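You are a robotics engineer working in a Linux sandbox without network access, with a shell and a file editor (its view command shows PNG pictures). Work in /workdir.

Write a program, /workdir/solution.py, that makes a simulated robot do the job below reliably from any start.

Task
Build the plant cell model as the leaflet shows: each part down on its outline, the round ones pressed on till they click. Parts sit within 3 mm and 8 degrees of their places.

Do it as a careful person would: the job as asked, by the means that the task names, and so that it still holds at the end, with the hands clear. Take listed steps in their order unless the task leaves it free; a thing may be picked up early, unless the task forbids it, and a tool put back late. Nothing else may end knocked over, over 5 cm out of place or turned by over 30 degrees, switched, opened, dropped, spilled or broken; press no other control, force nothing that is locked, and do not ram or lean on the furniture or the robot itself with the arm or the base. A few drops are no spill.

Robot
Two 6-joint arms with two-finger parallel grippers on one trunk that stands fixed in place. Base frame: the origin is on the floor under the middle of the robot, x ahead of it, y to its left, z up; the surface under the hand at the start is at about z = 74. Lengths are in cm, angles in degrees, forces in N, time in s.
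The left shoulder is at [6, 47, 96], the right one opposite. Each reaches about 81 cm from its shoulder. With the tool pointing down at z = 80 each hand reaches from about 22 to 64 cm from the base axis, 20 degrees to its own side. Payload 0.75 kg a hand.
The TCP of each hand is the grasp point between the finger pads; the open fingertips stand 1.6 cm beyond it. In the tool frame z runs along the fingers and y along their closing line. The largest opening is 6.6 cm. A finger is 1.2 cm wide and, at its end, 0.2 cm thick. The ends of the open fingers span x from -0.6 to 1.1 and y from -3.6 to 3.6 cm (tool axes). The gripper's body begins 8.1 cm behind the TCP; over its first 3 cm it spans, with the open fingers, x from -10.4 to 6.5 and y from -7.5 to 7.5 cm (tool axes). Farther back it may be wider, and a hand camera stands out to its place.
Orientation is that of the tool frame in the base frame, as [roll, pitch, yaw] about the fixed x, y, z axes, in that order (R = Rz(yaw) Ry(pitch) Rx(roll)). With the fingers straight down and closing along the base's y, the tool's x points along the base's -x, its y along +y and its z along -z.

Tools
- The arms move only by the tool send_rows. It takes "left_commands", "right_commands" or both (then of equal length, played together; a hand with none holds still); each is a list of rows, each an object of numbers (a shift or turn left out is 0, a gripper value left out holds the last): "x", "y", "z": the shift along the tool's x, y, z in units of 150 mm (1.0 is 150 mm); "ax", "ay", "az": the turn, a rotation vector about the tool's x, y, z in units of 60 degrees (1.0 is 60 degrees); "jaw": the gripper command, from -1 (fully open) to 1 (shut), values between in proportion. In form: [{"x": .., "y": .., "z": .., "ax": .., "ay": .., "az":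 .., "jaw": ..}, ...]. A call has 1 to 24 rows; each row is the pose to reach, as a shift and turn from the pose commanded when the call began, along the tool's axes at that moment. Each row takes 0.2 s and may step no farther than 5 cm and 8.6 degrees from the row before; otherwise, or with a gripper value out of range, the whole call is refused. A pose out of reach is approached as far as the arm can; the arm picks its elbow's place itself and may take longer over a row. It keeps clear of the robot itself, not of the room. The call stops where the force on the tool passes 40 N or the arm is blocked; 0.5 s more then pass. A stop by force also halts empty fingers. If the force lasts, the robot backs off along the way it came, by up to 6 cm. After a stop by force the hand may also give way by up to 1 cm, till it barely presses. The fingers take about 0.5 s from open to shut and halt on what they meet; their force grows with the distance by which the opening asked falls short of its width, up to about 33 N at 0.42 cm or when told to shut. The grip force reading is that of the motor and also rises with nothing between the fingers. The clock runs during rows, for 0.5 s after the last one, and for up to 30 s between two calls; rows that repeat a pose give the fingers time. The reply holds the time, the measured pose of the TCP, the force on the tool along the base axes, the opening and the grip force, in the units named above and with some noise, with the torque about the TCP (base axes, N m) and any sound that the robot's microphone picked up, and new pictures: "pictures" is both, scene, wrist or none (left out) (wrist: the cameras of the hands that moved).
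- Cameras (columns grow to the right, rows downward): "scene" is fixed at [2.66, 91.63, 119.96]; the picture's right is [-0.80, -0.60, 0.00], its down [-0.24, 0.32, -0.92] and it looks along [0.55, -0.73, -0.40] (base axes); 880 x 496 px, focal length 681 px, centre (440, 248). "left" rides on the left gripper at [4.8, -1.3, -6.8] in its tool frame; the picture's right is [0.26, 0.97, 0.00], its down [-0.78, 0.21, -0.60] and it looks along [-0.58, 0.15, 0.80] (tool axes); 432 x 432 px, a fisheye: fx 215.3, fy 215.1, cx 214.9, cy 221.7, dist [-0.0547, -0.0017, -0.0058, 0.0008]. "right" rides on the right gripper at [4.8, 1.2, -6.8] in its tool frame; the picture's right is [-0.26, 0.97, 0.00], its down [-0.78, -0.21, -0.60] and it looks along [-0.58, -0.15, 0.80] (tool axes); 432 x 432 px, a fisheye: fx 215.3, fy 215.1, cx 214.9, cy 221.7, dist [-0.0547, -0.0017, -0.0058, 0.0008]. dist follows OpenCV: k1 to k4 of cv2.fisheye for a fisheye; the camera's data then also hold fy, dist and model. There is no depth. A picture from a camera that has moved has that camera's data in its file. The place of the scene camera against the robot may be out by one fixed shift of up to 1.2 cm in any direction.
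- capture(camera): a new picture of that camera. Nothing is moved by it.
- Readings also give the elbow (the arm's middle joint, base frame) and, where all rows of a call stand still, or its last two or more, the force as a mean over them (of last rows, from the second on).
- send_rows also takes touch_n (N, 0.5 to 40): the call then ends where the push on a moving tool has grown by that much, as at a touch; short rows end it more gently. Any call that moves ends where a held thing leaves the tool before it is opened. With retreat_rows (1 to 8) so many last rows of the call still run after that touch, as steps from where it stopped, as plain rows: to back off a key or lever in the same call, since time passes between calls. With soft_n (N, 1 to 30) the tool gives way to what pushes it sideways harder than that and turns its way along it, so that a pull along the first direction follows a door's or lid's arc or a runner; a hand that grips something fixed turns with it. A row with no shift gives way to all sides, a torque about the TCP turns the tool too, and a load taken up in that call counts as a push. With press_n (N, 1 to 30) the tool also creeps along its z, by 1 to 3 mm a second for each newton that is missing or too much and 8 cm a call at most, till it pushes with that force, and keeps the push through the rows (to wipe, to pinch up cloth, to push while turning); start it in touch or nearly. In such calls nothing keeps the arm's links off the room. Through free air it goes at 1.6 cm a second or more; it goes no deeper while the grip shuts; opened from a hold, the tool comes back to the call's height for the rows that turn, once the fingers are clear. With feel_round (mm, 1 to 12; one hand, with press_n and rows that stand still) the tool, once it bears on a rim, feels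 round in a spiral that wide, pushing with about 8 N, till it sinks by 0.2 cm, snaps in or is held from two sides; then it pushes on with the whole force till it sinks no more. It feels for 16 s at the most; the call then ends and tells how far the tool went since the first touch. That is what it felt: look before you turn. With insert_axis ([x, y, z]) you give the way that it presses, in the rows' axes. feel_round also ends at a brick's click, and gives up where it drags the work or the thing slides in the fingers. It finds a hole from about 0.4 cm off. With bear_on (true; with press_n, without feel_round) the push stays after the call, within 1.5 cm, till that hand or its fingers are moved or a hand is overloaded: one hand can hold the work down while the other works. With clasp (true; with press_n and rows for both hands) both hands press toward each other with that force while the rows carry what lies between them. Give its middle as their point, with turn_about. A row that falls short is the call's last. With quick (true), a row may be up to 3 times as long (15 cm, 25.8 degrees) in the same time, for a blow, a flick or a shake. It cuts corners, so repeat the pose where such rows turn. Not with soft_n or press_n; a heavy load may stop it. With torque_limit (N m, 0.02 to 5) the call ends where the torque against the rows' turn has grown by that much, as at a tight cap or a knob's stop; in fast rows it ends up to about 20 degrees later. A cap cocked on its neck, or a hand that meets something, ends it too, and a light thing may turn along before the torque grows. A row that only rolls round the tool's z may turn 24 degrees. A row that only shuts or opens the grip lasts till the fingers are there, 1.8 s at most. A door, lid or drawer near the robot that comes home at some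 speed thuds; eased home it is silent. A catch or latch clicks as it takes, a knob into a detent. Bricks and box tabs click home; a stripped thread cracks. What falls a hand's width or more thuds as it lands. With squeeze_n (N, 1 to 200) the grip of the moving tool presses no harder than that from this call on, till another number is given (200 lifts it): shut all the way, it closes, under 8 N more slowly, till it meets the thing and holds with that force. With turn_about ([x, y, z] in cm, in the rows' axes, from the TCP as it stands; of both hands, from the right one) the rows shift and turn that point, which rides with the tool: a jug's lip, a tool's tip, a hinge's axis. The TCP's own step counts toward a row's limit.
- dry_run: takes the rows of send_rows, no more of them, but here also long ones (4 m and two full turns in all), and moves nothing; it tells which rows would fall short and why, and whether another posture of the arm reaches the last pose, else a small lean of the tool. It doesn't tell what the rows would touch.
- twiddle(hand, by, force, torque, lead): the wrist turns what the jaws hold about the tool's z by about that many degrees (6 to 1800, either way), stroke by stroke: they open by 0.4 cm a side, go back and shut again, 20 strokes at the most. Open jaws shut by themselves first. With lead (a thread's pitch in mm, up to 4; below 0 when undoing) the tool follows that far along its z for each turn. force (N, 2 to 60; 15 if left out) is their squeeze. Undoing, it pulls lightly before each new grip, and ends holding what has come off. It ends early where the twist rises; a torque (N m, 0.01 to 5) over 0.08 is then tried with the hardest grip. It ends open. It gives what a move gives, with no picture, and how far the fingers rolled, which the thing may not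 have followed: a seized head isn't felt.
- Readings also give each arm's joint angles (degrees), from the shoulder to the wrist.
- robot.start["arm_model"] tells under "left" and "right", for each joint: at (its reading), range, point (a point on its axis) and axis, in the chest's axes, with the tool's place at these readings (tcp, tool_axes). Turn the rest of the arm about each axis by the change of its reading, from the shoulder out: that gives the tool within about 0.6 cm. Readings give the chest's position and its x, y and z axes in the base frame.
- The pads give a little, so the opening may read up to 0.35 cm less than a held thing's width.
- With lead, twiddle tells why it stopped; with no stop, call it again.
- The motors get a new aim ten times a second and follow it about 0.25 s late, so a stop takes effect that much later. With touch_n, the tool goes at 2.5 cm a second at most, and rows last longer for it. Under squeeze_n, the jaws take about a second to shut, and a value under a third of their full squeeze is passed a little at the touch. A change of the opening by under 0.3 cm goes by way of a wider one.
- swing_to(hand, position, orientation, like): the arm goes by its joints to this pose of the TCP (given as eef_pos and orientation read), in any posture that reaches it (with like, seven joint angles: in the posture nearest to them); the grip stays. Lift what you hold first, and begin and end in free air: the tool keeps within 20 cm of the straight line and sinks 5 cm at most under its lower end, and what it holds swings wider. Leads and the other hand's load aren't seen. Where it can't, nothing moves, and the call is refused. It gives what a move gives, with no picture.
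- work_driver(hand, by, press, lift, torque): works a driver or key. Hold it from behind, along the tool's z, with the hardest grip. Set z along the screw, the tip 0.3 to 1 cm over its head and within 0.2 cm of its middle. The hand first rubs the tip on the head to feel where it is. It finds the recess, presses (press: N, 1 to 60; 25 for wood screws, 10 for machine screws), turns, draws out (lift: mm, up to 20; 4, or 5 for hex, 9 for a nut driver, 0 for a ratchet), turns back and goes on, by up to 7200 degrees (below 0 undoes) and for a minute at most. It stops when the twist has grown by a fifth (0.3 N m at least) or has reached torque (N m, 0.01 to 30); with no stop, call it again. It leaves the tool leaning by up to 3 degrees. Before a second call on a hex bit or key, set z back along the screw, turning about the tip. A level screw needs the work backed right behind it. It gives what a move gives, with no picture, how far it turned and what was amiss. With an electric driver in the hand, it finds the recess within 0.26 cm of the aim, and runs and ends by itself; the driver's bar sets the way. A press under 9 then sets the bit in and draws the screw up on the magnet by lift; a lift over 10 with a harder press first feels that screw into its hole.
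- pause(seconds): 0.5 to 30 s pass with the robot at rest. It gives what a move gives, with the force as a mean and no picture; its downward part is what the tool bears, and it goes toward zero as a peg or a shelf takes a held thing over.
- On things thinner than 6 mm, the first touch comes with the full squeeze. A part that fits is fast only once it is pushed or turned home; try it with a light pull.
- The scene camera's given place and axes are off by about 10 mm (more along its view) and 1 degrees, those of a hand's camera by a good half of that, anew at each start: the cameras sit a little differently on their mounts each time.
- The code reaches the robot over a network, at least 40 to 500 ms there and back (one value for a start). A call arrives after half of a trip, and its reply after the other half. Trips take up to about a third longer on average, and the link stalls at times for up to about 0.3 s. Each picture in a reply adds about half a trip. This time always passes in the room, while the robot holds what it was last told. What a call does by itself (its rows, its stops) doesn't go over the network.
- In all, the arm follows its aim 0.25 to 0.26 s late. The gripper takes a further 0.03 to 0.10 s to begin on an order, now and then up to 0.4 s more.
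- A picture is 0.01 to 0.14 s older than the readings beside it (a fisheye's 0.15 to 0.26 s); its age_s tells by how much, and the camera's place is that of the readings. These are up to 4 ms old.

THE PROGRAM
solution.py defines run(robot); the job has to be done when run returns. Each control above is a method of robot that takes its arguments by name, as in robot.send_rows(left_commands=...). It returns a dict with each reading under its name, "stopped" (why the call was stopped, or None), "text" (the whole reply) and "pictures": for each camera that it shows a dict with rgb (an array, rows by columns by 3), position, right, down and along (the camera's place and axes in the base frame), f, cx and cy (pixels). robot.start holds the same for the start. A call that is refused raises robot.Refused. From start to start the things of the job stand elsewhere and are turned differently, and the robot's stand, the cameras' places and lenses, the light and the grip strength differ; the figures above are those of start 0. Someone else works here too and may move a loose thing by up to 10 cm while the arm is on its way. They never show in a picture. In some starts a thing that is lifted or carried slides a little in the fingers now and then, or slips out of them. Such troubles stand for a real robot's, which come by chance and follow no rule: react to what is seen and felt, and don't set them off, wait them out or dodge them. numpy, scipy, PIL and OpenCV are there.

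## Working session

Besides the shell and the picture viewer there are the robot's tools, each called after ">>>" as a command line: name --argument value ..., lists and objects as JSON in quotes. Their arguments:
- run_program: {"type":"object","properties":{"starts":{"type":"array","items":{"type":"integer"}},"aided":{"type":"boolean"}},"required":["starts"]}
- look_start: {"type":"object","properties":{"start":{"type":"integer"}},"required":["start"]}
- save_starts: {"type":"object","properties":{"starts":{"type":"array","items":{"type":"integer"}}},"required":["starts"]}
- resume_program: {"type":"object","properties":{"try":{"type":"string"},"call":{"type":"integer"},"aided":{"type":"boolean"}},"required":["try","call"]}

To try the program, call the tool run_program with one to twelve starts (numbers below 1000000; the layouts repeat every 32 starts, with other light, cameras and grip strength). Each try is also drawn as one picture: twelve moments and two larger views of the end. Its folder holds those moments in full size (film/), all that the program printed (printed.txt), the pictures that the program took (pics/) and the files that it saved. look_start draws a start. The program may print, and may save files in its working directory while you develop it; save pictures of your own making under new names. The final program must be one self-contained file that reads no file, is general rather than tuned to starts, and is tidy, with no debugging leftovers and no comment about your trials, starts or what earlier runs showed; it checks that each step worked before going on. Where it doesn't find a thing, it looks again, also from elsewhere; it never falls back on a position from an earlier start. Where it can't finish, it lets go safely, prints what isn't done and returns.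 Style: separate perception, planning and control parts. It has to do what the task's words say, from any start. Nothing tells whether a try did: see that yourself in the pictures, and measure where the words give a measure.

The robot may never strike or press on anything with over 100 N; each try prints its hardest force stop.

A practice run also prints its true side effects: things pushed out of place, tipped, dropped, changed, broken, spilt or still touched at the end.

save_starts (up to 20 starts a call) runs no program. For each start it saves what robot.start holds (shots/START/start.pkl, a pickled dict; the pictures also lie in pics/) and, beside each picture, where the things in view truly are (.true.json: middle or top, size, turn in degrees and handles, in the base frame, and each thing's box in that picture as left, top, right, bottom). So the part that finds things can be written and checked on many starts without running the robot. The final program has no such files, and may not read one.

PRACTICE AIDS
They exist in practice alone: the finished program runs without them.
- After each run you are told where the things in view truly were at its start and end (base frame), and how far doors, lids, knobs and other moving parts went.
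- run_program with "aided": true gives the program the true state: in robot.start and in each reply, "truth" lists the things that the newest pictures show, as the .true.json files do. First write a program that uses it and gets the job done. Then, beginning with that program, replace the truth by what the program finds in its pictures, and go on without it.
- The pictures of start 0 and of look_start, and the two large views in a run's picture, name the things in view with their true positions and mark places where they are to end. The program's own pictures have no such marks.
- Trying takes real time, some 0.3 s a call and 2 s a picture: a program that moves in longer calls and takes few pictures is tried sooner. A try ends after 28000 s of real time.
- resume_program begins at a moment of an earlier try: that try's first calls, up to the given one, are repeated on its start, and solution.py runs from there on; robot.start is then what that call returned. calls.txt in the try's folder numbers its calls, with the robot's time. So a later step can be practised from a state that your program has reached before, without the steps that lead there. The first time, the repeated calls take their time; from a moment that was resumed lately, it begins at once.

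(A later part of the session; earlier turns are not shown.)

```bash
cd /workdir; cat src/60_plan.py
```

```text
# ======================================================================
# Planning
# ======================================================================

TILTS = np.array([-20, -10, 0, 10, 15, 20, 25, 30, 35, 40, 45, 50, 55])
HEADINGS = np.arange(0, 360, 15)
HOP_COST = 3.0


class Obstacles:
    """Height maps of all that a hand must keep clear of, but for the part that it handles."""

    BODY = np.array([[x, y, -8.1] for x in (-10.4, -6, -2, 2.5, 6.5) for y in (-7, -3.5, 0, 3.5, 7)] + [[5.5, 0, -6.3]])
    FINGER = np.array([[x, y, Fingers.TIP - depth] for depth in (0, 0.6, 1.3, 2.2, 3.4, 4.8)
                       for x in (-0.17 - 0.36 * depth, 0.3, 0.82 + 0.2 * depth)
                       for y in (0.1 * depth, 0.18 + 0.44 * depth)])

    def __init__(self, bench, without=None):
        terrain = self.terrain = bench.terrain
        inside = -off_base(bench.base, terrain.points)
        self.kit = np.float32((FLOOR_Z + RIM_HEIGHT * (inside < RIM_WIDTH)) * (inside > 0))
        for part in bench.parts + bench.placed_parts:
            if part is not without:
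                terrain.paint(self.kit, part.footprint(), part.body[:, 2].max())
        self.kit_grown, self.terrain_grown = (cv2.dilate(heights, np.ones((15, 15)))
                                              for heights in (self.kit, terrain.heights))
        self.rims = cv2.dilate(terrain.heights, cv2.getStructuringElement(cv2.MORPH_ELLIPSE, (5, 5)))

    def _sinks(self, heights, tools, points):
        """How deep the points of each tool pose sink into a height map."""
        placed = points @ np.swapaxes(tools[..., :3, :3], -1, -2) + tools[..., None, :3, 3]
        return (self.terrain.at(heights, placed) - placed[..., 2]).max(-1)

    def _fingers(self, gap):
        finger = self.FINGER + (0, gap / 2, 0)
        return np.vstack([finger, finger * (1, -1, 1)])

    def cost(self, tools, gaps=()):
        """The cost of coming near things with the hand's body and, at the given gaps, with its fingers."""
        checks = [(self.kit_grown, self.BODY, 0.8, 5), (self.terrain_grown, self.BODY, 0.5, 1)]
        if len(gaps):
            fingers = np.vstack([self._fingers(gap) for gap in gaps])
            checks += [(self.kit, fingers, 0.1, 10), (self.terrain.heights, fingers, 0.15, 10),
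                       (self.rims, fingers, 0.3, 3)]
        return sum(weight * np.maximum(self._sinks(heights, tools, points) + margin, 0)
                   for heights, points, margin, weight in checks)

    def headroom(self, tools, gap, load=np.zeros((0, 3))):
        """How far the hand, with the points of its load, stays above everything along a path of tool poses."""
        points = np.vstack([self.BODY, self._fingers(gap), load])
        return -self._sinks(np.maximum(self.kit_grown, self.terrain_grown), tools, points).max()

    def clearance(self, tools):
        """How far the hand's body stays above the table and the trays at each tool pose."""
        return -self._sinks(self.terrain_grown, tools, self.BODY)

    def free_spots(self, radius, keep_clear=None):
        """Places on bare, level ground with that much room all round."""
        terrain, taken = self.terrain, np.float32(self.kit > 0)
        if keep_clear is not None:
            terrain.paint(taken, keep_clear, 1)
        free = (terrain.depth_within(terrain.level) > radius + 1) & (terrain.depth_within(taken == 0) > radius + 2.5)
        spots = np.dstack([terrain.points[..., :2], terrain.heights])
        return spots[::8, ::8][free[::8, ::8]]


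def beam_clearance(tools):
    """How far the hand stays from the beam that carries the arms along the table's near edge."""
    corners = np.vstack([Obstacles.BODY, [[0, 5, -3], [0, -5, -3]]])
    x, z = (tools[..., axis, :3] @ corners.T + tools[..., axis, 3:] for axis in (0, 2))
    return np.hypot(np.maximum(x - 14, 0), np.maximum(z - 77, 0)).min(-1) - 5


def strain(arm, tools):
    """The cost of an arm's posture at tool poses and just above them; infinite where it can't work.

    An arm is unsteady when it is nearly stretched out or its wrist is nearly straight.
    """
    kinematics, costs = arm.kinematics, []
    for poses in (tools, raised(tools, 4)):
        joints = kinematics.inverse(poses) - arm.model.offsets
        stretch, roll, bend = np.linalg.norm(kinematics.wrist(poses), axis=-1), abs(joints[..., 3]), joints[..., 4]
        leeway = np.minimum(joints - kinematics.limits[:, 0], kinematics.limits[:, 1] - joints)
        fits = ((leeway > (5, 1, 5, 5, 5, 8)).all(-1) & (bend > 9) & (roll < 105)
                & (stretch < kinematics.upper_arm + kinematics.forearm - 0.6))
        overshoots = [(stretch - 55) / 4, (stretch - 57.8) / 0.8, (32 - stretch) / 6, roll / 100, (28 - bend) / 14,
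                      (60 - leeway[..., 5]) / 60, (6 - leeway[..., 1]) / 2]
        costs.append(np.where(fits, np.square(np.maximum(overshoots, 0)).sum(0), np.inf))
    return np.maximum(*costs) + np.square(tilt_of(tools) / 35) + np.square(np.maximum(2.5 - beam_clearance(tools), 0))


def strain_at_slot(arm, tools):
    """Fitting a part asks for a more upright hand than taking it."""
    return 1.5 * strain(arm, tools) + np.square(np.maximum(tilt_of(tools) - 22, 0) / 8)


def grips(height, headings, tilts):
    """Tool poses, in the frame of a thing's foot, that grip its middle with the fingertips at that height."""
    axes, angle = tool_axes(headings, tilts), np.radians(tilts)
    rise = height + (Fingers.TIP - GRIP_POINT[2]) * np.cos(angle) + 0.5 * abs(np.sin(angle))
    return frame(np.multiply.outer(rise, (0, 0, 1)) - axes @ GRIP_POINT, axes)


def width_across(form, skew):
    """A part's width between fingers whose heading is skewed against its length."""
    ring = oval(form.length / 2, form.width / 2, form.power, 96)[0] @ level_axes(skew)
    return 2 * abs(ring[abs(ring[:, 0]) < 1.0, 1]).max()


def repeats(tools, height, failed_grips):
    """How often the fingers have failed along about the same line and at about the same height."""
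    return sum(np.exp(-np.square(wrap(heading_of(tools) - heading, 180) / 25) - np.square((height - level) / 0.5))
               for heading, level in failed_grips)


def fitting_yaws(form):
    return HEADINGS if form.round else np.arange(0, 360, form.period)


@dataclass
class Pick:
    """A way to take a part: the tool's pose in the part's frame, the fingertips' height, and how wide to open."""
    cost: float
    arm: object
    part: Part
    grip: np.ndarray
    height: float
    gap: float


@dataclass
class Put:
    """A way to put a held part down: its pose in the room, on its slot or on a spot of the table."""
    cost: float
    pose: np.ndarray
    on_slot: bool


class Route:
    """The cheapest ways to bring a part to its slot, set down and taken anew on the way where one grip won't do.

    Costs are tabled by arm, by hold (the hand's heading against the part's length) and by the hand's tilt.
    """

    def __init__(self, arms, bench, slot, form, part=None, pull=None):
        """Given a pull of the base, the part is only taken out of its way."""
        self.arms, self.form, self.pull, self.ground = arms, form, pull, bench.ground
        self.obstacles = Obstacles(bench, without=part)
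        self.goal = (pull.end if pull else bench.base) @ slot.pose
        self.holds = np.arange(0, form.period, 180 if form.round or form.length > WIDEST_GAP - 0.8 else 90)
        helds = inverse(grips(form.grip_height, self.holds[:, None], TILTS))
        self.direct = np.array([[self._cost_at_goals(arm, held).min(0, initial=np.inf) for held in helds]
                                for arm in arms])

    @property
    def _goals(self):
        return self.goal @ frame(axes=level_axes(fitting_yaws(self.form)))

    def _cost_at_goals(self, arm, helds):
        """For each way round that fits the slot, the cost of each of a stack of holds."""
        tools, by_ends = self._goals[:, None] @ inverse(helds), not self.form.round and abs(helds[0, 1, 0]) > 0.7
        cost = strain_at_slot(arm, tools) + 5 * by_ends
        gap = (self.form.length if by_ends else self.form.width) + 0.8
        return cost if self.pull else cost + self.obstacles.cost(tools, [gap])

    def _cost_at_spots(self, arm, tools):
        cost = strain(arm, tools)
        cost[cost < np.inf] += self.obstacles.cost(tools[cost < np.inf])
        return cost

    @staticmethod
    def _lean_cost(lean):
        """A part let go on the table at a slight lean settles by itself."""
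        return np.where(abs(lean) <= 16, np.square(lean / 9), np.inf)

    @cached_property
    def spots(self):
        radius = max(self.form.length, self.form.width) / 2
        return self.obstacles.free_spots(radius, self.pull.swept if self.pull else None)

    def _on_spots(self, axes):
        """The poses in which the part, turned by some axes, touches the ground at each spot in each yaw."""
        rest = frame((0, 0, -(SHAPES[self.form].cloud @ axes[2]).min()), axes)
        return frame(self.spots[:, None], level_axes(HEADINGS)) @ rest

    @cached_property
    def _by_spots(self):
        """The cost to go of a part that rests at each spot in each yaw, and of a held one that is first set down."""
        tools = frame(self.spots)[:, None, None] @ grips(self.form.grip_height, HEADINGS[:, None], TILTS)
        alike = len(fitting_yaws(self.form))
        costs = np.array([self._cost_at_spots(arm, tools) for arm in self.arms])
        costs = costs.reshape(len(self.arms), len(self.spots), alike, len(HEADINGS) // alike, len(TILTS)).min(2)
        costs = np.stack([np.roll(costs, -hold // HEADINGS[1], 2) + hold % 180 / 90 for hold in self.holds], 1)
        held, leaning = self.direct, self._lean_cost(TILTS[:, None] - TILTS)
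        for _ in range(3):
            resting = HOP_COST + (costs + np.minimum(held, self.direct)[:, :, None, None]).min((0, 1, 4))
            held = ((costs + resting[..., None]).min((2, 3), initial=np.inf)[:, :, None] + leaning).min(3)
        return np.tile(resting, alike), held

    def _picks(self, part, onward, short=0.0):
        """The best grips of each sort; a short grip takes the part nearer to the hand than its middle."""
        form, standing = self.form, raised(part.pose, max(self.ground(part.middle) - part.pose[2, 3], 0))
        skews = (0,) if form.round else (0, -15, 15, -30, 30, -45, 45)
        for (index, hold), skew, (height, height_cost) in itertools.product(enumerate(self.holds), skews,
                                                                            form.grip_heights):
            width, by_ends = width_across(form, hold + skew), index % 2
            if width > WIDEST_GAP - 0.6 or (by_ends and abs(skew) > 15):
                continue
            choices = grips(height, hold + skew + fitting_yaws(form)[:, None], TILTS)
            choices = shifted(choices, short * unit(choices[..., :3, 0] * (1, 1, 0)))
            tools = standing @ choices
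            extra = height_cost + by_ends + np.square(skew / 12) + 2 * repeats(tools, height, part.failed_grips)
            by_arm = [strain(arm, tools) + extra + rest[index] for arm, rest in zip(self.arms, onward)]
            for room, room_cost in ((2.0, 0), (1.1, 0.7)):
                gap = min(width + room, WIDEST_GAP)
                crowding = self.obstacles.cost(tools, np.linspace(width, gap, 3)) + room_cost
                for arm, costs in zip(self.arms, by_arm + crowding):
                    yield Pick(costs.min(), arm, part, choices[best_of(costs)], height, gap)

    def pick(self, part, favourite=None):
        """The best way to take the part; the arm that is at work already is slightly favoured."""
        def cheapest(onward, short=0.0):
            return min(self._picks(part, onward, short), key=lambda pick: pick.cost - 0.3 * (pick.arm is favourite))

        if not self.pull:
            pick = cheapest(self.direct)
            if pick.cost < self.direct.min() + HOP_COST + 1:
                return pick
        by_spot = self._by_spots[1]
        pick = cheapest(by_spot if self.pull else np.minimum(by_spot, self.direct))
        for short in np.linspace(0.3, 0.45 + max(self.form.length - self.form.width, 0) / 2, 3):
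            if pick.cost == np.inf:
                pick = cheapest(by_spot, short)
        return pick

    def put(self, arm, held, to_goal):
        """The best place for the part that an arm holds, with the pose held in its tool."""
        best = Put(np.inf, self.goal, True)
        if to_goal and not self.pull and len(self._goals):
            costs = self._cost_at_goals(arm, held[None])
            best = Put(costs.min(), self._goals[costs.argmin()], not self.form.tipped)
        if best.cost < self.direct.min() + HOP_COST or not len(self.spots):
            return best
        for lean in (0, -6, 6, -11, 11, -16, 16):
            poses = self._on_spots(turn(lean * held[1, :3]))
            costs = (self._cost_at_spots(arm, poses @ inverse(held)) + self._by_spots[0] + self._lean_cost(lean)
                     + 0.02 * apart(poses, arm.tool))
            if costs.min() < best.cost:
                best = Put(costs.min(), poses[best_of(costs)], False)
        return best


class Righting(Route):
    """The route of a toppled part, whose goals are all spots on which it can be tipped back.

    It is tipped so far that it falls onto its foot when let go, or from upside down onto its side.
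    """

    TIPS = {90: 68, 115: 84, 180: 68}

    @property
    def _goals(self):
        return self._on_spots(turn((0, -self.TIPS[self.form.tipped], 0))).reshape(-1, 4, 4)

    def _cost_at_goals(self, arm, helds):
        tools = self._goals[:, None] @ inverse(helds)
        clearance = self.obstacles.clearance(tools)
        cost = np.where(clearance > 1.6, np.square(np.maximum(3 - clearance, 0)), np.inf)
        cost[cost < np.inf] += self._cost_at_spots(arm, tools[cost < np.inf])
        return cost


def plan_route(arms, bench, slot, form, part=None, pull=None):
    return (Righting if form.tipped else Route)(arms, bench, slot, form, part, pull)


def best_of(costs):
    return np.unravel_index(costs.argmin(), costs.shape)


@dataclass
class Pull:
    """A way to draw the cell base nearer by its rim; grip is the tool's pose in the base's frame."""
    start: np.ndarray
    distance: float
    cost: float = 0.0
    arm: object = None
    grip: np.ndarray = None

    @property
    def end(self):
        return shifted(self.start, (-self.distance, 0, 0))

    @property
    def swept(self):
        return np.vstack([base_corners(self.start), base_corners(self.end)])

    def room(self, terrain):
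        """How far each cell of the map is from the ground that the base sweeps."""
        area = np.zeros_like(terrain.heights)
        terrain.paint(area, self.swept, 1)
        return terrain.depth_within(area == 0)

    def blockers(self, bench):
        room = self.room(bench.terrain)
        return [part for part in bench.loose_parts
                if bench.terrain.at(room, part.body).min() < 1.8 and off_base(self.start, part.middle) > 0]


class PullPlanner:
    """Weighs drawing the cell base toward the robot, for slots that the arms reach only at a slant or not at all."""

    NEAREST = 23.0
    GAP = 2.6

    def __init__(self, arms, bench):
        self.arms, self.bench = arms, bench

    def _effort(self, base):
        """Roughly what the open slots would cost with the base at that pose."""
        total = 0
        for kind in KINDS:
            slots = [slot for slot in self.bench.open_slots if slot.kind == kind]
            if slots:
                costs = rough_costs(self.arms, base, slots, self.bench.loose(kind))
                total += costs[linear_sum_assignment(costs)].sum()
        return total

    def _rim_grips(self):
        """Grips on the near rim, with a cost that grows with their distance from the line of the pull."""
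        base = self.bench.base
        corners = np.c_[octagon(*np.subtract(BASE_HALF, RIM_WIDTH / 2), BASE_CORNER - 0.3 * RIM_WIDTH), np.zeros(8)]
        feet = np.array([frame(a + share * (b - a), level_axes(bearing(b - a)))
                         for a, b in zip(corners, np.roll(corners, -1, 0))
                         for share in np.linspace(0, 1, int(np.linalg.norm(b - a) / 1.3) + 1)[1:-1]])
        offsets = feet[:, :3, 3] @ base[:3, :3].T
        near = (offsets[:, 0] < 0) & (abs(offsets[:, 1]) < 6)
        choices = feet[near, None, None] @ grips(0.15, np.array([[0], [180]]), TILTS[TILTS <= 30])
        return choices, np.square(offsets[near, 1] / 2.5)[:, None, None] + self._crowding(base @ choices)

    def _crowding(self, tools):
        return Obstacles(replace(self.bench, parts=[])).cost(tools, [self.GAP])

    def best(self):
        bench, terrain = self.bench, self.bench.terrain
        choices, grip_costs = self._rim_grips()
        pulls = [Pull(bench.base, 0.0, self._effort(bench.base))]
        for distance in np.arange(base_corners(bench.base)[:, 0].min() - self.NEAREST, 3, -2.0):
            pull = Pull(bench.base, distance)
            if (terrain.heights[pull.room(terrain) == 0] > TABLE_Z + 2).any():
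                continue
            effort = self._effort(pull.end) + 1.3 * HOP_COST * (1 + len(pull.blockers(bench))) + 0.1 * distance
            for arm in self.arms:
                costs = grip_costs + np.maximum(*(strain(arm, base @ choices) for base in (pull.start, pull.end)))
                pulls.append(replace(pull, cost=effort + costs.min(), arm=arm, grip=choices[best_of(costs)]))
        return min(pulls, key=lambda pull: pull.cost)


def rough_costs(arms, base, slots, parts):
    """What each of some slots would cost with each of some parts of their kind, leaving obstacles aside."""
    def by_tilt(measure, pose):
        kind = slots[0].kind
        tools = pose @ grips(kind.grip_height, fitting_yaws(kind)[:, None], TILTS)
        return np.array([measure(arm, tools).min(0) for arm in arms])

    costs = np.zeros((len(slots), len(parts)))
    takes = [by_tilt(strain, part.pose) for part in parts]
    for row, slot in enumerate(slots):
        put = by_tilt(strain_at_slot, base @ slot.pose)
        for column, (part, take) in enumerate(zip(parts, takes)):
            reach = np.array([np.linalg.norm((part.middle - arm.kinematics.shoulder)[:2]) for arm in arms])
            by_spot = put.min(1) + 1.5 * HOP_COST + np.clip(reach - 50, 0, 25) / 3
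            costs[row, column] = min((take + put).min(), by_spot.min(), 100)
    return costs


def choose_part(arms, bench, slot):
    """The loose part that suits a slot best, given its kind's other open slots; one on the base comes first."""
    parts = bench.sure(slot.kind) or bench.loose(slot.kind)
    parts = [part for part in parts if off_base(bench.base, part.middle) < 0] or parts
    slots = [slot] + [other for other in bench.open_slots if other.kind == slot.kind and other != slot]
    return parts[linear_sum_assignment(rough_costs(arms, bench.base, slots[:len(parts)], parts))[1][0]]
```

```bash
cd /workdir; cat src/85_handling.py src/90_main.py
```

```text
# ======================================================================
# Control: handling the parts
# ======================================================================

class Slipped(Setback):
    """A part has left the hand."""


class Jammed(Setback):
    """A part won't go on its slot as it is held."""


@dataclass
class Load:
    """A part in a hand: the form in which it was taken, that form's pose in the tool, the opening, and where it was."""
    arm: Arm
    form: Kind
    held: np.ndarray
    width: float
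    origin: np.ndarray

    @property
    def pose(self):
        return self.arm.tool @ self.held

    @property
    def foot(self):
        return self.held[:3, 3]

    @property
    def points(self):
        return carry(self.held, SHAPES[self.form].cloud[::4])

    @property
    def body(self):
        return carry(self.pose, SHAPES[self.form].cloud)

    @property
    def lost(self):
        return self.arm.gap < min(self.width, self.form.width) - 0.7

    def tool_for(self, pose):
        return pose @ inverse(self.held)

    def miss(self, pose):
        """The twist from a pose to where the part is."""
        return twist_of(inverse(pose) @ self.pose)


class Handling:
    """Taking, carrying and setting down one part; each step checks itself and raises Setback if it fails."""

    ABOVE = 4.0

    def __init__(self, hands):
        self.hands, self.bench = hands, hands.bench

    def take(self, pick):
        arm, part, form = pick.arm, pick.part, pick.part.form
        planned = part.pose
        part.failed_grips.append((heading_of(planned @ pick.grip), pick.height))
        self.hands.go(arm, raised(planned @ pick.grip, self.ABOVE), pick.gap)
        if not self.bench.confirm(part, self.hands.look(arm)):
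            raise Setback(f"the {form.name} wasn't seen where it was")
        if part.form != form:
            raise Setback(f"the {form.name} doesn't rest as it seemed to")
        if apart(part.pose, planned) > 1.5 or abs(yaw_of(inverse(planned) @ part.pose)) > 12:
            part.failed_grips.pop()
            raise Setback(f"the {form.name} has moved")
        if apart(part.pose @ pick.grip, arm.tool) > 0.4:
            arm.move(raised(part.pose @ pick.grip, self.ABOVE - 1), free=True)
        try:
            self._surround(pick)
            return self._close_on(pick)
        except Setback:
            arm.grip(pick.gap)
            arm.move(raised(arm.tool, self.ABOVE))
            raise

    def _surround(self, pick):
        """Brings the open fingers down round the part, correcting by sight."""
        arm, part, form = pick.arm, pick.part, pick.part.form
        ground = self.bench.ground(part.middle)
        room = np.array((0.14, 0.25, 0.23) if form.dome else (0.3, 0.25, 0.3))
        arrived = arm.move(part.pose @ pick.grip, step=1.0)
        for attempt, leniency in enumerate((1, 1.2, 1.4, 1.7)):
            if attempt:
                arrived = arm.settle(part.pose @ pick.grip, GRIP_POINT, 0.06, tries=2)
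            pose, support = refit_standing(self.hands.look(arm), form, part.pose, ground, 0.7, (-6, 0, 6))
            if support < 0.5:
                part.sureness = 0.4
            if support < 0.5 or not arrived:
                break
            level = part.pose[2, 3] if attempt else standing_level(pose[2, 3], ground)
            part.move_to(drawn_to_height(pose, arm.camera, level))
            miss = carry(arm.tool, GRIP_POINT) - carry(part.pose @ pick.grip, GRIP_POINT) + (0, 0, 0.06)
            if (abs(miss @ level_axes(heading_of(arm.tool))) < leniency * room).all():
                return
        raise Setback(f"the fingers didn't get round the {form.name}")

    def _close_on(self, pick):
        """Shuts the fingers gently, and firmly only once the part is seen to sit well between them."""
        arm, part, form = pick.arm, pick.part, pick.part.form
        arm.grip(0, squeeze=8)
        planned, skew = inverse(pick.grip), wrap(heading_of(pick.grip), 90)
        width = form.length if abs(planned[1, 0]) > 0.7 and not form.round else form.width
        before = inverse(arm.tool) @ part.pose
        guess = arm.tool @ shifted(before, (0, -before[1, 3], 0))
        pose, support = refit_standing(self.hands.look(arm), form, guess, self.bench.ground(part.middle), 0.5,
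                                       np.arange(min(skew, 0) - 8, max(skew, 0) + 9, 4))
        held = inverse(arm.tool) @ pose
        along, across, depth = abs(held - planned)[:3, 3]
        if support > 0.5:
            part.move_to(pose)
            play = 0.35 if form.round or form.tipped else 0.8
            if along < play and across < 0.2 and depth < 0.45 and abs(arm.gap - width) < 0.3:
                arm.grip(0)
                if -0.4 < arm.gap - width < 0.15:
                    self.bench.parts.remove(part)
                    return Load(arm, form, held, arm.gap, pose)
        raise Setback(f"the grip on the {form.name} didn't hold")

    def check(self, load):
        """Raises Slipped if the part is no longer between the fingers."""
        if "left the tool" in (load.arm.stopped or ""):
            load.arm.grip(0)
        if load.lost:
            self.bench.note_fallen(come_to_rest(load.form, load.pose, self.bench.ground))
            load.arm.grip(load.width + 1.5)
            raise Slipped(f"the {load.form.name} slipped out")

    def carry(self, load, pose):
        try:
            self.hands.go(load.arm, load.tool_for(pose), load=load.points)
        finally:
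            self.check(load)

    def release(self, load):
        arm = load.arm
        arm.grip(min(arm.gap + 1.1, WIDEST_GAP))
        arm.move(raised(arm.tool, self.ABOVE))

    def press_again(self, load, slot):
        """Presses a round part down where it sits; it counts as placed unless it pops off as it is let go."""
        load.arm.nudge(load.tool_for(raised(load.pose, -0.4)), load.foot, free=False)
        clicks = self.hands.ear.clicks
        self.release(load)
        self.bench.placed.append(slot)
        if self.hands.ear.clicks < clicks:
            self.bench.reopen(slot)

    def set_down(self, load, pose):
        self.carry(load, raised(pose, 1.8))
        load.arm.move(load.tool_for(raised(pose, -0.2)), step=0.5)
        self.check(load)
        if load.pose[2, 3] > pose[2, 3] + 1.3:
            raise Setback(f"there is something under the {load.form.name}")
        self._let_go(load)

    def abandon(self, load):
        """Lowers the part onto whatever is under it, and leaves it there."""
        foot = load.pose[:3, 3]
        load.arm.move(raised(load.arm.tool, self.bench.ground(foot) - foot[2]), step=0.5)
        self._let_go(load)

    def _let_go(self, load):
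        self.bench.parts.append(come_to_rest(load.form, load.pose, self.bench.ground))
        self.release(load)

    def pull_base(self, pull):
        arm, start = pull.arm, pull.start
        self.hands.go(arm, raised(start @ pull.grip, self.ABOVE), PullPlanner.GAP)
        base = self.hands.find_base(arm)
        if apart(base, start) > 1.5:
            raise Setback("the cell base isn't where it was")
        arm.move(raised(base @ pull.grip, 2), free=True)
        arm.move(base @ pull.grip, step=0.7)
        arm.grip(0)
        if arm.gap > RIM_WIDTH - 0.5:
            grip = inverse(self.bench.base) @ arm.tool
            arm.move(shifted(arm.tool, (-pull.distance, 0, 0)), step=1.0)
            self.bench.base = levelled(arm.tool @ inverse(grip), FLOOR_Z)
            arm.move(arm.tool)
        arm.grip(PullPlanner.GAP)
        arm.move(raised(arm.tool, self.ABOVE + 3))
        if self.hands.find_base(arm)[0, 3] > pull.end[0, 3] + 3:
            raise Setback("the cell base didn't come along")


class Fitting:
    """Puts a held part on its slot: over it by sight, down by feel, and home till it clicks if it is round."""

    HIGH = 3.2
    HOVER = 1.2
    TRIES = 6
    PLAIN_TRIES = 3

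    def __init__(self, handling, load, slot, pose):
        self.handling, self.hands, self.bench = handling, handling.hands, handling.bench
        self.load, self.arm, self.slot = load, load.arm, slot
        self.goal, self.place = pose, inverse(self.bench.base) @ pose
        self.entry = 0.65 if slot.kind.round else 0.55
        self.clicks_before = self.hands.ear.clicks

    def run(self):
        self.handling.carry(self.load, raised(self.goal, self.HIGH))
        self._sight()
        for attempt in range(self.TRIES):
            self._line_up()
            if self._snap_on(attempt) if self.slot.kind.round else self._lay_on(attempt):
                self.handling.release(self.load)
                return self._verify()
            self._back_off()
        raise Jammed(f"the {self.slot.kind.name} wouldn't go down")

    def _sight(self):
        """Looks at the held part and at the base; either may have moved so far that a new plan is needed."""
        load, wanted = self.load, self.load.tool_for(self.goal)
        self.handling.check(load)
        view = self.hands.look(self.arm)
        load.held = refit_held(view, load.form, load.held)[0]
        view.cover(load.body)
        base = self.hands.see_base(view)
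        if base is None:
            self.hands.find_base(self.arm, load)
            raise Setback("the cell base wasn't in sight")
        self.goal = base @ self.place
        change = twist_of(inverse(wanted) @ load.tool_for(self.goal))
        if np.linalg.norm(change[:3]) > 2 or np.linalg.norm(change[3:]) > 8:
            raise Setback("the cell base or the held part has moved")

    @property
    def _height(self):
        return self.load.miss(self.goal)[2]

    @property
    def _held_up(self):
        return self._height > self.HOVER + 0.4

    @property
    def _hover(self):
        """Where the part waits so as to sink squarely onto its peg or rib."""
        above = np.clip(self._height, self.HOVER - 0.15, self.HOVER + 0.1) - self.entry
        return shifted(raised(self.goal, self.entry), above * self.arm.sinking_way(self.load.foot))

    def _line_up(self):
        load = self.load
        for _ in range(4):
            if not self.arm.settle(load.tool_for(self._hover), load.foot, 0.05, tries=4):
                self.handling.check(load)
                raise Setback(f"the {self.arm.side} hand was stopped over the cell base")
            self._sight()
            if apart(load.pose, self._hover) < 0.07 and abs(load.miss(self.goal)[5]) < 1 and not self._held_up:
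                break
        if apart(load.pose, self._hover) > 0.3 or self._held_up:
            raise Setback(f"the {load.form.name} can't be brought over its place")

    def _enter(self):
        """Lowers the part, and presses it down if it passes over its peg or rib."""
        self.clicks_before = self.hands.ear.clicks
        self.arm.sink(self.load.foot, self._height - 0.2)
        if -0.2 < self._height - self.entry < 0 and not self._clicked:
            self.arm.sink(self.load.foot, 0.3)
        self.handling.check(self.load)
        if self._height > self.entry - 0.15 and not self._clicked:
            return False
        home = raised(self.goal, -0.4 if self.slot.kind.round else -0.25)
        self.arm.nudge(self.load.tool_for(home), self.load.foot, free=False)
        self.handling.check(self.load)
        return True

    @property
    def _clicked(self):
        return self.hands.ear.clicks > self.clicks_before

    def _snap_on(self, attempt):
        if (self._enter() or attempt >= self.PLAIN_TRIES) and not self._clicked:
            self.arm.feel_in(12 + 2 * attempt)
        return self._clicked

    def _lay_on(self, attempt):
        if not self._enter():
            if attempt < self.PLAIN_TRIES:
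                return False
            self.arm.feel_in(5)
        self._sight()
        miss = self.load.miss(self.goal)
        return np.linalg.norm(miss[:2]) < 0.15 + 0.02 * attempt and miss[2] < 0.35 and np.linalg.norm(miss[3:5]) < 7

    def _back_off(self):
        arm = self.arm
        if not arm.aim_known:
            arm.move(raised(arm.tool, self.HIGH))
            arm.swing(arm.tool)
        else:
            arm.move(raised(arm.tool, max(self.HOVER - self._height, 0.5)), step=0.5)
        self._sight()

    def _verify(self):
        """Books the part as placed if it has clicked and stayed so, or is seen on its outline."""
        slot = self.slot
        self.bench.placed.append(slot)
        if slot.kind.round and self._clicked:
            return
        view = self.hands.look(self.arm)
        base = self.hands.see_base(view)
        if slot.kind.round or seat_support(view, slot.kind, self.goal if base is None else base @ self.place) < 0.6:
            self.bench.reopen(slot)
# ======================================================================
# The job
# ======================================================================

class Builder:
    """Goes through the leaflet's steps, trying each one anew after a setback."""

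    TRIES = 5

    def __init__(self, robot):
        self.hands = Hands(robot)
        self.arms, self.bench = self.hands.arms, self.hands.bench
        self.survey, self.handling = Survey(self.hands), Handling(self.hands)
        self.weighed_base = None

    def _persist(self, step, *arguments):
        for _ in range(self.TRIES):
            try:
                return step(*arguments)
            except Setback as setback:
                last = setback
        raise last

    def _take(self, part, route):
        pick = route.pick(part, self.hands.active)
        if pick.cost == np.inf:
            part.sureness = 0.3
            raise Setback(f"the {part.kind.name} is out of reach")
        return self.handling.take(pick)

    def _move_part(self, part, slot, pull=None):
        """Takes a part once, and puts it on its slot or at least nearer to that."""
        route = plan_route(self.arms, self.bench, slot, part.form, part, pull)
        load, jammed = self._take(part, route), False
        for attempt in range(6):
            put = route.put(load.arm, load.held, to_goal=attempt < 3 and not jammed)
            try:
                if put.cost == np.inf:
                    return self.handling.set_down(load, load.origin)
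                if put.on_slot:
                    return Fitting(self.handling, load, slot, put.pose).run()
                return self.handling.set_down(load, put.pose)
            except Slipped:
                raise
            except Setback as setback:
                jammed |= isinstance(setback, Jammed)
                route = plan_route(self.arms, self.bench, slot, load.form, pull=pull)
        self.handling.abandon(load)

    def _clear_way(self, pull):
        """Sets aside the parts that the base would push along."""
        for _ in range(self.TRIES):
            for part in pull.blockers(self.bench):
                slots = [slot for slot in self.bench.open_slots if slot.kind == part.kind]
                self._move_part(part, min(slots, key=lambda slot: apart(self.bench.base @ slot.pose, part.pose)), pull)
            self.survey.look_over(pull)
            if not pull.blockers(self.bench):
                return
        raise Setback("the way for the cell base didn't get clear")

    def _bring_base_in_reach(self):
        """Draws the base nearer if that pays; weighed anew whenever the base turns out to have moved."""
        if self.weighed_base is not None and apart(self.weighed_base, self.bench.base) < 3:
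            return
        for kind in KINDS:
            self.survey.look_for(kind)
        pull = PullPlanner(self.arms, self.bench).best()
        if pull.distance:
            self._clear_way(pull)
            self.handling.pull_base(pull)
        self.weighed_base = self.bench.base

    def _press_popped(self, latest):
        """While fewer round parts are home than placed, presses them again, beginning next to the latest slot."""
        bench, ear = self.bench, self.hands.ear
        topmost = {(slot.x, slot.y): slot for slot in bench.round_slots_filled}.values()
        for slot in sorted(topmost, key=lambda slot: apart(slot.pose, latest.pose)):
            if ear.clicks < len(bench.round_slots_filled):
                part = bench.reopen(slot)
                load = self._persist(self._take, part, Route(self.arms, bench, slot, part.form, part))
                self.handling.press_again(load, slot)
        ear.clicks = len(bench.round_slots_filled)

    def _advance(self, slot):
        """Brings a part to a slot, or one grip nearer to it."""
        self._persist(self._bring_base_in_reach)
        self.survey.look_for(slot.kind)
        if not self.bench.loose(slot.kind):
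            raise Setback(f"no {slot.kind.name} was found")
        self._move_part(choose_part(self.arms, self.bench, slot), slot)
        self._press_popped(slot)

    def _fill(self, slot):
        """If a slot takes many tries, the table is mapped and the base's place weighed anew."""
        failure = Setback(f"the {slot.kind.name} didn't get to its place")
        for attempt in range(5 * self.TRIES):
            if attempt and attempt % self.TRIES == 0:
                self._persist(self.survey.map_table)
                self.weighed_base = None
            try:
                self._advance(slot)
            except Setback as setback:
                failure = setback
            if slot in self.bench.placed:
                return
        raise failure

    def build(self):
        self._persist(self.hands.wake)
        self._persist(self.survey.calibrate)
        self._persist(self.survey.map_table)
        for _ in range(len(SLOTS) + self.TRIES):
            self._fill(self.bench.open_slots[0])
            if not self.bench.open_slots:
                self._persist(self.survey.inspect)
            if not self.bench.open_slots:
                return

    def withdraw(self):
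        self._persist(self.hands.park)


def run(robot):
    builder = Builder(robot)
    for stage in (builder.build, builder.withdraw):
        try:
            stage()
        except Setback as setback:
            print(f"Stopped, because {setback}.")
    if builder.bench.open_slots:
        print("Not in place:", ", ".join(slot.kind.name for slot in builder.bench.open_slots))
```

```bash
cd /workdir; cat dev/topple.py; cat dev/ly.py dev/ly5.py dev/ly7.py dev/ly8.py; sed -n 1,60p dev/ly3.py
```

```text
# ---- development only: topples parts, photographs them, and rights them with the form known ----
LIMIT=900
class Toppling(Righting):
    @property
    def _goals(self):
        vs=((0,68,0),(0,-68,0)) if self.form.round else ((68,0,0),(-68,0,0))
        g=np.concatenate([self._on_spots(turn(v)).reshape(-1,4,4) for v in vs])
        return g[self.keep[:len(g)]]
    keep=np.random.default_rng(1).random(200000)<.15
def topple(b,kind,rng):
    H=b.hands; parts=b.bench.sure(kind); parts=[p for p in parts if not p.form.upright]
    slot=[s for s in SLOTS if s.kind==kind][0]
    if not parts: return
    part=min(parts,key=lambda p:p.pose[0,3])
    for _ in range(4):
        try:
            r=Toppling(b.arms,b.bench,slot,kind,part); load=b._take(part,r)
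        except Setback: continue
        if kind.round: load.held=load.held@frame(axes=level_axes(heading_of(inverse(load.held))))
        put=r.put(load.arm,load.held,True)
        b.handling.set_down(load,put.pose); part=b.bench.parts[-1]
        if part.form.upright: R.p('TOPPLED',kind.name,_pose(part.pose)); return part
def photograph(b,part,rng,n):
    H=b.hands; ob=Obstacles(b.bench); done=0
    for _ in range(200):
        if done>=n: return
        t=rng.choice([-20,0,0,10,15,20,25,30,35,45]); T=raised(part.pose@grips(part.form.grip_height,rng.uniform(0,360),t),4); arm=H.active
        if strain(arm,T)+ob.cost(T)>4: continue
        H.go(arm,T,min(max(part.form.length,part.form.width)+2,6.6)); H.look(arm); _note('lying',part.kind.name,part.pose,t); done+=1
_ex=PartFinder.examine
def _known(s,kind,spot):
    for p in BLD.bench.parts:
        if p.kind==kind and p.form.upright and np.linalg.norm((p.middle-spot)[:2])<2.5:
            r=s._sighting(p.form,spot)
            if r and not kind.dome and abs(yaw_of(inverse(p.pose)@r.pose))>90: r.pose=r.pose@frame(axes=level_axes(180))
            return r
    return s._sighting(kind,spot)
def right(b,part):
    kind=part.kind; slot=[s for s in SLOTS if s.kind==kind][0]
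    for _ in range(5):
        ps=[p for p in b.bench.parts if p.kind==kind and p.form.upright]
        if not ps: break
        try: b._move_part(ps[0],slot)
        except Setback: pass
    p=b.bench.parts[-1]; b.hands.look_at(p.middle); R.p('RIGHTED',kind.name,_pose(p.pose),_true(kind,p.pose))
def _build(b):
    global BLD; BLD=b
    PartFinder.examine=_known
    b._persist(b.hands.wake); b._persist(b.survey.calibrate); b._persist(b.survey.map_table)
    rng=np.random.default_rng(int(abs(b.arms[0].joints).sum()*1000)%9999)
    for kind in [STARCH,VESICLE,NUCLEOLUS]+[(YELLOW,TEAL,GOLGI,MITO,CHLORO)[i] for i in rng.permutation(5)[:3]]:
        try:
            part=topple(b,kind,rng)
            if part: photograph(b,part,rng,7); right(b,part)
        except Setback as e: R.p('HARNESS',e)
Builder.build=_build
from rec import *
def lying_views(runs):
    for run in runs:
        D=getrec(run)
        for e in D['views']:
            for n in e['notes']:
                if n[0]=='lying':
                    ts=[t for t in e['truth'] or [] if n[1] in t['name'] and np.linalg.norm(np.array(t['centre'][:2])-n[2][:2,3])<5]
                    if ts: yield run,D,e,K[n[1]],n[2],n[3],ts[0]
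def patch(v,p,size=128,half=None,g=.75):
    c=v.pixels(p[None])[0]; r=int(half*v.lens.focal[0]/np.linalg.norm(p-v.pose[:3,3]))
    im=cv2.getRectSubPix(v.rgb,(2*r+1,2*r+1),tuple(map(float,c)))
    return cv2.resize(((np.clip(im,0,255)/255)**g*255).astype(np.uint8),(size,size),interpolation=cv2.INTER_CUBIC)
if __name__=='__main__':
    runs=[os.path.basename(r) for r in sorted(glob.glob('/workdir/runs/030_*'))]
    A,B=[],[]
    for run,D,e,k,pose,t,tr in lying_views(runs):
        v=rview(D,e); p=carry(pose,(0,0,.9)); im=patch(v,p,110,k.length/2+1.0)
        rel=wrap(bearing(p-v.pose[:3,3])-yaw_of(pose)); el=np.degrees(np.arcsin(-unit(p-v.pose[:3,3])[2]))
        cv2.putText(im,f"{tr['tilt']} a{rel:.0f} e{el:.0f}",(1,10),0,.35,(255,255,255),1)
        (A if k.dome else B).append(im)
    save('a',grid(A,14)); save('b',grid(B,14))
from ly3 import *
from multiprocessing import Pool
def cands(d):
    v=unpack(d['view']); k=K[d['kind']]; g=d['guess']; F=PartFinder(v,lambda p:FLOOR_Z if off_base(v.base,p)<0 else min(max(g[2,3],74),74.6)); spot=np.r_[g[:2,3],g[2,3]+1.0]
    sp=[s for s in F.spots(k) if np.linalg.norm((s-spot)[:2])<2.5]
    if sp: spot=sp[0]
    out=[]
    for form in k.forms:
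        for half in range(0,form.period,180):
            p=F._sighting(form,spot,half+np.arange(0,180,12))
            if p:
                vv=v.toward(spot); cp=inverse(v.pose)@p.pose; fit=SHAPES[form].fit(vv,cp,(.01,.01,.01,.1,.1,.1))
                out.append(dict(tip=form.tipped,pose=p.pose,sure=p.sureness,hits=fit.hits,vis=fit.visible,sock=SHAPES[form].socket_support(vv,cp)))
    return dict({a:b for a,b in d.items() if a!='view'},c=out,eye=v.pose[:3,3],spotted=bool(sp))
def toppled(pat):
    L=[]
    for run,D,e,k,pose,t,tr in lying_views([os.path.basename(r) for r in sorted(glob.glob('/workdir/runs/'+pat))]):
        L.append(dict(run=run,n=e['n'],kind=k.name,tip=min((0,90,115,180),key=lambda a:abs(a-tr['tilt'])),guess=shifted(pose,np.r_[np.clip(np.array(tr['centre'][:2])-pose[:2,3],-3,3)*(abs(tr['tilt']-115)<5)*.8,0]),view=pack(D,e),tool=t))
    return L
if __name__=='__main__':
    t0=time.time(); L=toppled('03[01]_*')+pickle.load(open('up.pkl','rb'))
    pickle.dump(Pool(2).map(cands,L,8),open('cands.pkl','wb')); print(len(L),time.time()-t0)
from show import *
C=pickle.load(open('cands.pkl','rb'))
def rank(c,w,prior): return c['sure']+(w*(c['sock'][0]-.5)*min((c['sock'][1]-.3)/.2,1) if c['sock'] else 0)-prior*(c['tip']>0)
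def ev(w,prior,verbose=False):
    fp=[];miss=[];way=[];ang=[];n=0
    for d in C:
        if not d['c']: continue
        b=max(d['c'],key=lambda c:rank(c,w,prior)); k=K[d['kind']]
        s=unit(d['eye']-d['guess'][:3,3]); info=f"{d['run'][4:]}:{d['n']} {d['kind'][:5]} {d['tip']} e{np.degrees(np.arcsin(s[2])):.0f} a{wrap(bearing(-s)-yaw_of(d['guess'])):.0f} "+' '.join(f"{c['tip']}/{wrap(yaw_of(c['pose'])-yaw_of(d['guess'])):.0f}:{c['sure']:.2f}"+(f"({c['sock'][0]:.2f})" if c['sock'] else '') for c in d['c'])
        if d['tip']==0:
            if b['tip']: fp.append(info)
        else:
            n+=1
            if b['tip']==0: miss.append(info)
            elif b['tip']!=d['tip']: ang.append(info)
            elif d['tip']==90 and abs(yaw_of(inverse(d['guess'])@b['pose']))>50 and (k.dome or abs(s@d['guess'][:3,0])>.4): way.append(info)
    print(w,prior,'fp',len(fp),'miss',len(miss),'angle',len(ang),'way',len(way),'of',n)
    if verbose:
        for nm,L in(('FP',fp),('MISS',miss),('ANG',ang),('WAY',way)):
            for l in L: print(nm,l)
if __name__=='__main__':
    for w in(.3,.5,.8):
        for p in(0,.04,.08,.12): ev(w,p)
    ev(.5,.05,True); print('unspotted',sum(not d['spotted'] for d in C if d['tip']),sum(not d['spotted'] for d in C if not d['tip']),'none',sum(not d['c'] for d in C))
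from ly3 import *
C=pickle.load(open('cands.pkl','rb')); ims=[]; Ds={}
for a in sys.argv[1:]:
    r,n=a.split(':'); d=[d for d in C if d['run'][4:]=='start'+r and d['n']==int(n)][0]; k=K[d['kind']]
    D=Ds.get(d['run']) or getrec(d['run']); Ds={d['run']:D}; v=rview(D,D['byn'][int(n)])
    cs=[c for c in d['c'] if c['tip']==d['tip']]; c=min(cs,key=lambda c:abs(yaw_of(inverse(d['guess'])@c['pose'])))
    f=[f for f in k.forms if f.tipped==c['tip']][0]
    ims.append(overlay(v,SHAPES[f],inverse(v.pose)@c['pose'],210,f"{a} {c['sure']:.2f} {c['hits']}/{c['vis']} z{c['pose'][2,3]:.1f}"))
save('a',grid(ims,7))
from ly import *
# dataset of close views: (run, n, kind name, true tipped, guess pose, view data)
def pack(D,e):
    v=rview(D,e); return dict(rgb=e['rgb'],lens=(D['start']['pictures'][e['h']]['f'],e['h']),pose=v.pose,mount=v.fingers.mount,gap=e['gap'],base=e['base'],pic={k:x for k,x in D['start']['pictures'][e['h']].items() if k!='rgb'})
def unpack(d): return View(d['rgb'],getlens(dict(d['pic'],rgb=d['rgb'])),d['pose'],Fingers(d['mount'],d['gap']),d['base'])
if __name__=='__main__':
    out=[]
    for run in [os.path.basename(os.path.dirname(f)) for f in sorted(glob.glob('/workdir/runs/02[567]_*/rec.pkl'))]:
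        D=getrec(run); V=D['views']
        for e,nx in zip(V,V[1:]):
            if e['by'][0]=='take' and nx['by'][0]=='_surround':
                n=[n for n in nx['notes'] if n[0]=='standing'][0]; k=K[n[1]]
                if k.plate or n[4]<.5: continue
                ts=[t for t in e['truth'] or [] if n[1] in t['name'] and np.linalg.norm(np.array(t['centre'][:2])-n[3][:2,3])<3]
                if ts and min(t['tilt'] for t in ts)>10: print('tilted',run,e['n'],k.name,ts[0]['tilt']); continue
                out.append(dict(run=run,n=e['n'],kind=k.name,tip=0,guess=n[3],view=pack(D,e)))
    pickle.dump(out,open('up.pkl','wb')); print(len(out))
```

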